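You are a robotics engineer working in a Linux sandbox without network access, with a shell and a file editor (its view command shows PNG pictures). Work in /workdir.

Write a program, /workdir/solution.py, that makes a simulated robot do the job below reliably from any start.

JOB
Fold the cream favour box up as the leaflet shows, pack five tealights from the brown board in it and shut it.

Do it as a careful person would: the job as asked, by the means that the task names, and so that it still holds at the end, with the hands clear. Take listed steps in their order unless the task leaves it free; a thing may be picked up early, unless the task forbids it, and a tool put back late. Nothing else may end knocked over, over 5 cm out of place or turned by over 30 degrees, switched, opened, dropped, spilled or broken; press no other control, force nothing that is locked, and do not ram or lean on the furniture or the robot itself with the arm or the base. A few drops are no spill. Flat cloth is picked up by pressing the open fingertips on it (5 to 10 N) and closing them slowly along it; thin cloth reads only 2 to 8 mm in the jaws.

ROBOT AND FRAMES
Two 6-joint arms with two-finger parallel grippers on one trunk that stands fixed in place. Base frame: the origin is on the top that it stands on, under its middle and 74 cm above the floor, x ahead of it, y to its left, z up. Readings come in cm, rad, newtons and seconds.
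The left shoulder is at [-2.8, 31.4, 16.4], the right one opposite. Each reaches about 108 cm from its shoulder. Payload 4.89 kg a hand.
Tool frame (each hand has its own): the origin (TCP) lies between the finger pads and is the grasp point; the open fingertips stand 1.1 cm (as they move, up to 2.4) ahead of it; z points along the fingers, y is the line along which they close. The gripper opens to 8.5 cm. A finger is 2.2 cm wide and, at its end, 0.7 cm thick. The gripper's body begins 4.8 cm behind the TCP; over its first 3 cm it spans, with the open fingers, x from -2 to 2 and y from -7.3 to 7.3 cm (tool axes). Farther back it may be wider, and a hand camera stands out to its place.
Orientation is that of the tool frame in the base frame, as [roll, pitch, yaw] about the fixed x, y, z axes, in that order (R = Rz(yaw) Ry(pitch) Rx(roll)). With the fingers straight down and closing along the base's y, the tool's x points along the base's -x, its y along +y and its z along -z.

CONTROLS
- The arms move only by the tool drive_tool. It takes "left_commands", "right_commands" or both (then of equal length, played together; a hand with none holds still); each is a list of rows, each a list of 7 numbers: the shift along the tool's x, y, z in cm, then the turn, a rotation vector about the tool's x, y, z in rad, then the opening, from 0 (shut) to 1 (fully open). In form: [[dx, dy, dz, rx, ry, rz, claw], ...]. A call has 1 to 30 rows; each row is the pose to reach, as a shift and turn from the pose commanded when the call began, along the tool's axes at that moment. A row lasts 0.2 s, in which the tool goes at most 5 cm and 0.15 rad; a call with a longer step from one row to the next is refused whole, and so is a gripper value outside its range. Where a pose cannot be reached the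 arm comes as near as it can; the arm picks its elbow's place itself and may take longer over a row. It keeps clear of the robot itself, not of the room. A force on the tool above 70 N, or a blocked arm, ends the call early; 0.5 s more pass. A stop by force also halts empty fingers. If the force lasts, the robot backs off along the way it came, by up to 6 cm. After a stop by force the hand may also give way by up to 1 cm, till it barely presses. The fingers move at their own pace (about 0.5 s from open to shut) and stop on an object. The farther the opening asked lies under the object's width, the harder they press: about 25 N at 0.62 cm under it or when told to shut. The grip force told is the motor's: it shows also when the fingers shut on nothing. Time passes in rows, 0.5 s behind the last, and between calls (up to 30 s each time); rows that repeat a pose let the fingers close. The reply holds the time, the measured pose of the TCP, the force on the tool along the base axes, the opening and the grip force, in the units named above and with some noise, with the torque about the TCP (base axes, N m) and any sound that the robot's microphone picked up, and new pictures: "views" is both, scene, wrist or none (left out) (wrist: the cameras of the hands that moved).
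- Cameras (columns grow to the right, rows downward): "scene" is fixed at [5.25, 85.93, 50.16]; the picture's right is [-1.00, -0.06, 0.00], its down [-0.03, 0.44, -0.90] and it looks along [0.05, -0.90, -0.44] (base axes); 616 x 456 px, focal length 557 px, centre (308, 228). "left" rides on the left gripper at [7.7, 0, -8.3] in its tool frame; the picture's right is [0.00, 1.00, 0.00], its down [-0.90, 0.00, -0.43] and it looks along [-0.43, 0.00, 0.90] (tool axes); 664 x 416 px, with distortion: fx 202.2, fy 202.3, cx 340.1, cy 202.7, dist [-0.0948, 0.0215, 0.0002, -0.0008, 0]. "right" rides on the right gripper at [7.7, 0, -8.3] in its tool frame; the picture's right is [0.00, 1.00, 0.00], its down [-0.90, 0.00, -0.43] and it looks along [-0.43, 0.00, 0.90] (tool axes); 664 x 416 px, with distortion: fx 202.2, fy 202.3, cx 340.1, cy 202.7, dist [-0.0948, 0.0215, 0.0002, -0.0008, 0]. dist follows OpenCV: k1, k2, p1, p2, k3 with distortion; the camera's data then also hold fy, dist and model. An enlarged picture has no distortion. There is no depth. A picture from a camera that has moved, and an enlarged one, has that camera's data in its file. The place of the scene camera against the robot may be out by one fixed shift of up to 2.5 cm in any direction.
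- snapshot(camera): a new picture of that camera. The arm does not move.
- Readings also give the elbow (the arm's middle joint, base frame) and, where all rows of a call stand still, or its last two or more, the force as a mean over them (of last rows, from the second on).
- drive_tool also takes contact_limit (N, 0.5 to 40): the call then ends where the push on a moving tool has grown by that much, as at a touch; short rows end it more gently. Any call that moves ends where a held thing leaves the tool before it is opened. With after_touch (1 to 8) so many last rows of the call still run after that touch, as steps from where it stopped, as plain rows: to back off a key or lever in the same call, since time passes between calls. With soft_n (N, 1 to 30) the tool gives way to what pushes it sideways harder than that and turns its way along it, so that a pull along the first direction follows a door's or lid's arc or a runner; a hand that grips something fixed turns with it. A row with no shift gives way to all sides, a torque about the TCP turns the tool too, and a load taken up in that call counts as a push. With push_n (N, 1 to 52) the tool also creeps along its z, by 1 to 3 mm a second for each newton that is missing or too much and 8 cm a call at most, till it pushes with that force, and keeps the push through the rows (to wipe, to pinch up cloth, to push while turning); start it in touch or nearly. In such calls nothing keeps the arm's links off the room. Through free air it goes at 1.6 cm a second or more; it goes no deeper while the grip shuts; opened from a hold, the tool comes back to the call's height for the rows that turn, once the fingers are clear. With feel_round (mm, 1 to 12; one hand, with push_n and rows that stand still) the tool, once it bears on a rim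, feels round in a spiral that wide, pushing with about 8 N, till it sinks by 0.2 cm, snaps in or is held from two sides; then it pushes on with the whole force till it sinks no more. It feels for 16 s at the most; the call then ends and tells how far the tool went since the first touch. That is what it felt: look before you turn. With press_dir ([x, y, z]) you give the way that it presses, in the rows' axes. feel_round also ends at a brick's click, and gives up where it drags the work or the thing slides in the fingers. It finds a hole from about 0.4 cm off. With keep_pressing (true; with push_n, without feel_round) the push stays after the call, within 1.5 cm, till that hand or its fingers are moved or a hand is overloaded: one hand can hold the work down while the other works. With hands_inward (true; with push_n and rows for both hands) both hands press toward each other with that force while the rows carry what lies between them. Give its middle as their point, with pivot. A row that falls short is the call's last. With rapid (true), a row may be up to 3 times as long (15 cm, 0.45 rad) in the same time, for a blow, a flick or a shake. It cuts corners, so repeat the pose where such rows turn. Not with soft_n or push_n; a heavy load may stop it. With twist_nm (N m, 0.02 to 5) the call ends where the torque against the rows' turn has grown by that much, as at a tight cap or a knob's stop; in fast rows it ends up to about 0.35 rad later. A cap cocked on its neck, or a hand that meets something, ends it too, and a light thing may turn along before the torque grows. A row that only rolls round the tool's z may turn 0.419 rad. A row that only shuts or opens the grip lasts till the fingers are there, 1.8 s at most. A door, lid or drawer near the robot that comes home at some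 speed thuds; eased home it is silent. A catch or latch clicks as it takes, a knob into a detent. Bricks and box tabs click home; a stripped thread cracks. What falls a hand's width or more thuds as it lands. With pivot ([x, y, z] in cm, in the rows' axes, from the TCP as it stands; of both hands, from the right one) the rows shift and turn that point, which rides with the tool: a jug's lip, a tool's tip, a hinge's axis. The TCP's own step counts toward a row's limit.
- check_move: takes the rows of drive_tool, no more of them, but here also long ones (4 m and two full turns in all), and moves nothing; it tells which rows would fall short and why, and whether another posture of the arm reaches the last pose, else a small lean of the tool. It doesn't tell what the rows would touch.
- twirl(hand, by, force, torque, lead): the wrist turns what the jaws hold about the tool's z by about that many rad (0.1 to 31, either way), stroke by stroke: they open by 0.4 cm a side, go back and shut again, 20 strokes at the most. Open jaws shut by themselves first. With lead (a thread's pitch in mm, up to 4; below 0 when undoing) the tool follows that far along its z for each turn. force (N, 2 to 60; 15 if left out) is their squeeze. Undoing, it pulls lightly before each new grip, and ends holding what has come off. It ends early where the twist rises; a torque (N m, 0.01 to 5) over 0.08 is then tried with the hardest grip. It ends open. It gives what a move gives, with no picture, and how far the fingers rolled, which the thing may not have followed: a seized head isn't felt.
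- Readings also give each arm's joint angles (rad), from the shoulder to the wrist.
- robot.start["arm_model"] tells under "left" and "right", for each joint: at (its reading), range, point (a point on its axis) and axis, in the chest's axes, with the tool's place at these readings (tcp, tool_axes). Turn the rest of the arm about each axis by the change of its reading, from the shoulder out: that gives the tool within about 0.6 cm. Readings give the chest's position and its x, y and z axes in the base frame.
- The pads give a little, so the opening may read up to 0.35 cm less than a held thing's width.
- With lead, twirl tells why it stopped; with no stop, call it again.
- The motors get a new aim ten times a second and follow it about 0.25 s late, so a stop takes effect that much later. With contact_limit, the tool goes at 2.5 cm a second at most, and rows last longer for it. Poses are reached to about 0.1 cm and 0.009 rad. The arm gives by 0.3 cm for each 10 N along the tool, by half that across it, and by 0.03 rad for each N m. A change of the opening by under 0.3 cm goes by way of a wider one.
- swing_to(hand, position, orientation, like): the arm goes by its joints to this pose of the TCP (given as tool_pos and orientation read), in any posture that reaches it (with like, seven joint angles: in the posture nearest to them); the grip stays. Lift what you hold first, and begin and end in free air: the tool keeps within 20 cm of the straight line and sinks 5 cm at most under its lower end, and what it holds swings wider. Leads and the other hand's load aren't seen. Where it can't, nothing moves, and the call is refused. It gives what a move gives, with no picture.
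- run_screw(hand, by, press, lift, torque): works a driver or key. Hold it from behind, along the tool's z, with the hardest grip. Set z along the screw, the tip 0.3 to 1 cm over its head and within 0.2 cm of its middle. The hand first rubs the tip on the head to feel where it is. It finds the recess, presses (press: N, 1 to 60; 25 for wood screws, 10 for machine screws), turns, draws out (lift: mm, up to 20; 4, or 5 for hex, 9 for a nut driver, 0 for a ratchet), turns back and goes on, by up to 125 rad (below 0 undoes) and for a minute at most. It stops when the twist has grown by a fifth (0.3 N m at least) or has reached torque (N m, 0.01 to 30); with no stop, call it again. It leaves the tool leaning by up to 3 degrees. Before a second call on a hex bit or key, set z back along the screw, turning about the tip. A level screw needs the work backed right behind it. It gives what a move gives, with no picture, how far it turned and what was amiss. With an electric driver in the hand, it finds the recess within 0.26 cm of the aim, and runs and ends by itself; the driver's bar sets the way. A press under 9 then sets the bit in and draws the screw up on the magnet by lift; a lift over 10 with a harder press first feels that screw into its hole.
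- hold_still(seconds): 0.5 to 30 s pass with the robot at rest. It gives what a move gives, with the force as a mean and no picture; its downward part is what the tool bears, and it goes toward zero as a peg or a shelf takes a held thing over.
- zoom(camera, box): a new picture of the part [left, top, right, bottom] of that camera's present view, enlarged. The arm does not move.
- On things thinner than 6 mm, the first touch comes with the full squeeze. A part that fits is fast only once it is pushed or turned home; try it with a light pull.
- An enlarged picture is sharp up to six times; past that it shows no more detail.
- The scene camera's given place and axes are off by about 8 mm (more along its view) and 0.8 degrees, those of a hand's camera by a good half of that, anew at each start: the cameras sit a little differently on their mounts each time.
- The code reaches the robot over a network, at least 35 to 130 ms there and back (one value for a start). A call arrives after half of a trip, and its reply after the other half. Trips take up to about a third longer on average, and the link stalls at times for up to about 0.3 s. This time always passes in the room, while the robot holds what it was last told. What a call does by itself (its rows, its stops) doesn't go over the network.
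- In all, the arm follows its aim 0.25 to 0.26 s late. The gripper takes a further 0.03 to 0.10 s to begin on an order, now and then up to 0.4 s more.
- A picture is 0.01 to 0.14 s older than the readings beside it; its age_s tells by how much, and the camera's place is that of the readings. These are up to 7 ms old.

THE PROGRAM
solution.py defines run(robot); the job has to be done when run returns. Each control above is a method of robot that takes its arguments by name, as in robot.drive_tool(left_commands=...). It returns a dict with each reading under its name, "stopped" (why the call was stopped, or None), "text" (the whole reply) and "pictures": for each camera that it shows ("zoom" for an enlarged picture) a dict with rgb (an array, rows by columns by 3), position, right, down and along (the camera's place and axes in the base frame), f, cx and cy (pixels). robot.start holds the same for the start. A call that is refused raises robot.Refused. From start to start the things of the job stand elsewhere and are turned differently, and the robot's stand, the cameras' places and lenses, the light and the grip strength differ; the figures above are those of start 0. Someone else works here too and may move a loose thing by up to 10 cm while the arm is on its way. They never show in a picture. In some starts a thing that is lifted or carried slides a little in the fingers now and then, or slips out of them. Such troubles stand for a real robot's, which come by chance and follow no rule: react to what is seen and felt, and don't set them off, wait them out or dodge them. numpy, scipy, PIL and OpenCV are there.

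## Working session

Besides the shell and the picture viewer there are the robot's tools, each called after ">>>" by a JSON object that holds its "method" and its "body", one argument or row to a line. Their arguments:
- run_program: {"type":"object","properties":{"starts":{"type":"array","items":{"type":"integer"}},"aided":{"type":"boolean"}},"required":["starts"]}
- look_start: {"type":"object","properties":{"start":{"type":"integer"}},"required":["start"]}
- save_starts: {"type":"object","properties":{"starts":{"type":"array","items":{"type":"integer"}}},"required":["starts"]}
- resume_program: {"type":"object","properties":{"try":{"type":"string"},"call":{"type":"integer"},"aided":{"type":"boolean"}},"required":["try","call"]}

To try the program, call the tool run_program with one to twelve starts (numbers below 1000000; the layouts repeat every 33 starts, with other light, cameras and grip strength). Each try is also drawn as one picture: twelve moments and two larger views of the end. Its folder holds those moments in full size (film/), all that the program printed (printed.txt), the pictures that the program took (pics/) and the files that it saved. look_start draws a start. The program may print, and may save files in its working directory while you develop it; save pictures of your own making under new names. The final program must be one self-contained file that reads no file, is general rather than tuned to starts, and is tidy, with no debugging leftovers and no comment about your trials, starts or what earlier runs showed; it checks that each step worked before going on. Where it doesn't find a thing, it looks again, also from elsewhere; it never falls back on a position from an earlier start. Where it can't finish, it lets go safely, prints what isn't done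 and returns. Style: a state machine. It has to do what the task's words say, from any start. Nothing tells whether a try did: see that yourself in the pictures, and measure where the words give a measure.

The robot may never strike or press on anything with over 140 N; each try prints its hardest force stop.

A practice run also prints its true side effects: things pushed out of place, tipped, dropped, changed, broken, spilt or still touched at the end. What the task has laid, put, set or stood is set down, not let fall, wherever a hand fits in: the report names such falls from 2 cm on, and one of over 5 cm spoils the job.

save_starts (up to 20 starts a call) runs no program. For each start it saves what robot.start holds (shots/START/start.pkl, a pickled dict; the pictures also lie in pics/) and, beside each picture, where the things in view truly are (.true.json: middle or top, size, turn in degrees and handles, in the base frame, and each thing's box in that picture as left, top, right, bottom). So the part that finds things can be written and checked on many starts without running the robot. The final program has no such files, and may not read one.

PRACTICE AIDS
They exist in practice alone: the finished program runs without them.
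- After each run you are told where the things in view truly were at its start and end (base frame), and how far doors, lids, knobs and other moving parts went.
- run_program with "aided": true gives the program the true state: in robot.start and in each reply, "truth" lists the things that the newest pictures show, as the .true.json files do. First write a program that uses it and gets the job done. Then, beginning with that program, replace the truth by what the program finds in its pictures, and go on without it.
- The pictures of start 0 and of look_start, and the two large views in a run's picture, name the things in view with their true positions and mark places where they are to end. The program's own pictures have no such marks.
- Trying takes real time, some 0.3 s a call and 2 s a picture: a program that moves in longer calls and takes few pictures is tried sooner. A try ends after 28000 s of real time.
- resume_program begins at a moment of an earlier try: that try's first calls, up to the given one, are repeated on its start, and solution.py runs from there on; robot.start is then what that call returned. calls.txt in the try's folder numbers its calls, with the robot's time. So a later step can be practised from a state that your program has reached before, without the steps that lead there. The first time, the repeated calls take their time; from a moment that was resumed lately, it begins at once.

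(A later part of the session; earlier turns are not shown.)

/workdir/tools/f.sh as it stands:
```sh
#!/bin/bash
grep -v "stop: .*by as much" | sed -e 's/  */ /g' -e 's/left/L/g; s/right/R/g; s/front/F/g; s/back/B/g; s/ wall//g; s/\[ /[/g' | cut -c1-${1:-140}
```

```bash
cd /workdir; cp -r src src_050; for s in 339 334 331 357; do echo "## $s"; grep "found leaflet\|calibrated" runs/050_start$s/log.txt | head -4 | tools/f.sh 200; done; echo; sed -n '/== fold_front/,$p' runs/050_start358/log.txt | grep -v "relax\|still\|found" | tools/f.sh 125 | head -42
```

```text
## 339
 found leaflet [41.42 6.11 -78.87] [0.86 0.91]
 calibrated [2.31 12.67 -26.72] [-0.17 -0.23 0.01 0.5 -0.38 -0.25] [-0.18 0.08 -0.48 0.56 0.31 -0.07] [0.22 0.22 0.17 0.16 0.15 0.16 0.1 0.12]
 found leaflet [41.38 6.27 -79.38] [0.82 0.92]
 calibrated [2.26 12.68 -26.59] [-0.05 -0.35 -0.08 0.39 -0.51 -0.38] [-0.09 0.01 -0.58 0.47 0.2 -0.11] [0.17 0.22 0.14 0.18 0.14 0.16 0.12 0.13]
## 334
 found leaflet [-4.9 -38.84 50.76] [0.09 0.92]
 found leaflet [-4.47 -38.58 24.52] [0.12 0.85]
 found leaflet [41.64 6.69 -104.18] [0.81 0.89]
 calibrated [8.32 21.42 -171.97] [-0.19 0.27 -0.58 -0.1 -0.18 -0.31] [-0.31 0.25 -0.92 -0.16 -0.08 0.1 ] [0.37 0.45 0.33 0.48 0.54 0.58 0.65 0.58]
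## 331
 found leaflet [-0.75 -44.25 60.51] [0.08 1. ]
 found leaflet [45.82 2.82 -92.85] [0.8 0.92]
 calibrated [18.09 16.39 148.82] [-0.07 -0.14 -0.31 -0.54 0.28 -0.68] [0.08 0.15 -0.17 -0.65 0.03 0.58] [0.49 0.29 0.47 0.22 0.59 0.58 0.48 0.46]
## 357
 found leaflet [69.29 -45.26 151.77] [0.06 0.92]
 found leaflet [40.83 20.01 -94.76] [0.76 0.92]
 calibrated [8.2 22.32 159.79] [0.26 0.06 -0.6 0.06 -0.54 0.43] [0.35 0.02 0.08 -0.27 0.04 0.24] [0.47 0.37 0.38 0.31 0.65 0.63 0.58 0.52]
 found leaflet [40.86 19.95 -96.82] [0.77 0.93]

== fold_F [191] t=455.1 cpu=29 real=726
 plan inner 1.0 1 [-0.72 -1. -18.66 2.16 6.13 1.5 0.57 0.37 100.17]
 at [15.34 7.18 13.18] inner 1.8 0
 at [13.84 20.68 13.18] inner 0.2 0
 at [6.34 13.18 61.18] inner 1.4 0
 at [13.84 8.68 19.18] inner 2.3 0
 at [9.34 14.68 187.18] inner -6.1 0
 at [6.34 20.68 97.18] inner -1.4 0
 at [7.84 11.68 145.18] inner 0.6 0
 at [13.84 23.68 7.18] inner 0.7 0
 at [0.34 17.68 229.18] inner -4.6 0
 at [15.34 10.18 13.18] inner 2.3 0
 at [4.84 17.68 43.18] inner 1.2 0
 at [4.84 22.18 -16.82] inner -3.1 0
 at [-1.16 14.68 169.18] inner -5.6 0
 at [-1.16 14.68 103.18] inner -0.2 0
 at [-1.16 14.68 217.18] inner -2.7 0
 at [13.84 5.68 7.18] inner -4.0 0
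 at [6.34 14.68 85.18] inner -0.3 0
 at [-1.16 20.68 -40.82] inner -3.8 0
 at [9.34 13.18 151.18] inner -0.5 0
 at [10.84 23.68 25.18] inner 0.6 0
 at [-1.16 20.68 49.18] inner 0.4 0
 at [0.34 23.68 -4.82] inner -2.5 0
 at [-1.16 19.18 103.18] inner 0.4 0
 at [-1.16 20.68 229.18] inner -6.2 0
 confirm v26 d=[0.07 -0.08 0.38] q=0.50 e=[-0.09 0. 0.57]
TROUBLE the card is not at the expected height
== recover [195] t=488.1 cpu=56 real=782
== survey [197] t=491.5 cpu=56 real=787
== inspect [205] t=508.1 cpu=62 real=816
[207] t=517.4 cpu=62 real=827 v27 R [6.27 11.69 133.42] e=[-0.23 0.09 0.42] q=0.56 R side=80/78
== fold_F [207] t=517.4 cpu=62 real=827
 plan inner 1.8 1 [-1.43 -5.86 -19.74 2.72 4.51 2.4 0.2 0.13 -130.86]
 confirm v28 d=[-0.02 0.08 0.06] q=0.53 e=[-0.25 0.17 0.48]
 touch -0.017991602548403263 [-0.1 0.9 -0.1]
 confirm v29 d=[0.07 -0.09 0.17] q=0.48 e=[-0.08 0.08 0.65]
 [219] preload f [10.9 -2.3 3.6] w 0.0 z 0.26 hf 34.3 
 [220] stroke 1 f [6.7 -3.1 3.5] w 0.0 z 4.58 hf 33.8 
 [222] preload f [8.5 -0.5 1.4] w 0.0 z 0.49 hf 33.5 
 [223] stroke 2 f [4.7 -1.6 2.3] w 0.0 z 3.54 hf 34.0 
 [224] up f [0.2 0.6 2.4] w 0.0 z 8.32 hf 33.1 inner=12.8 top=42.8 F=90.4 R F ear=98.2 L F ear=90.0 
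```

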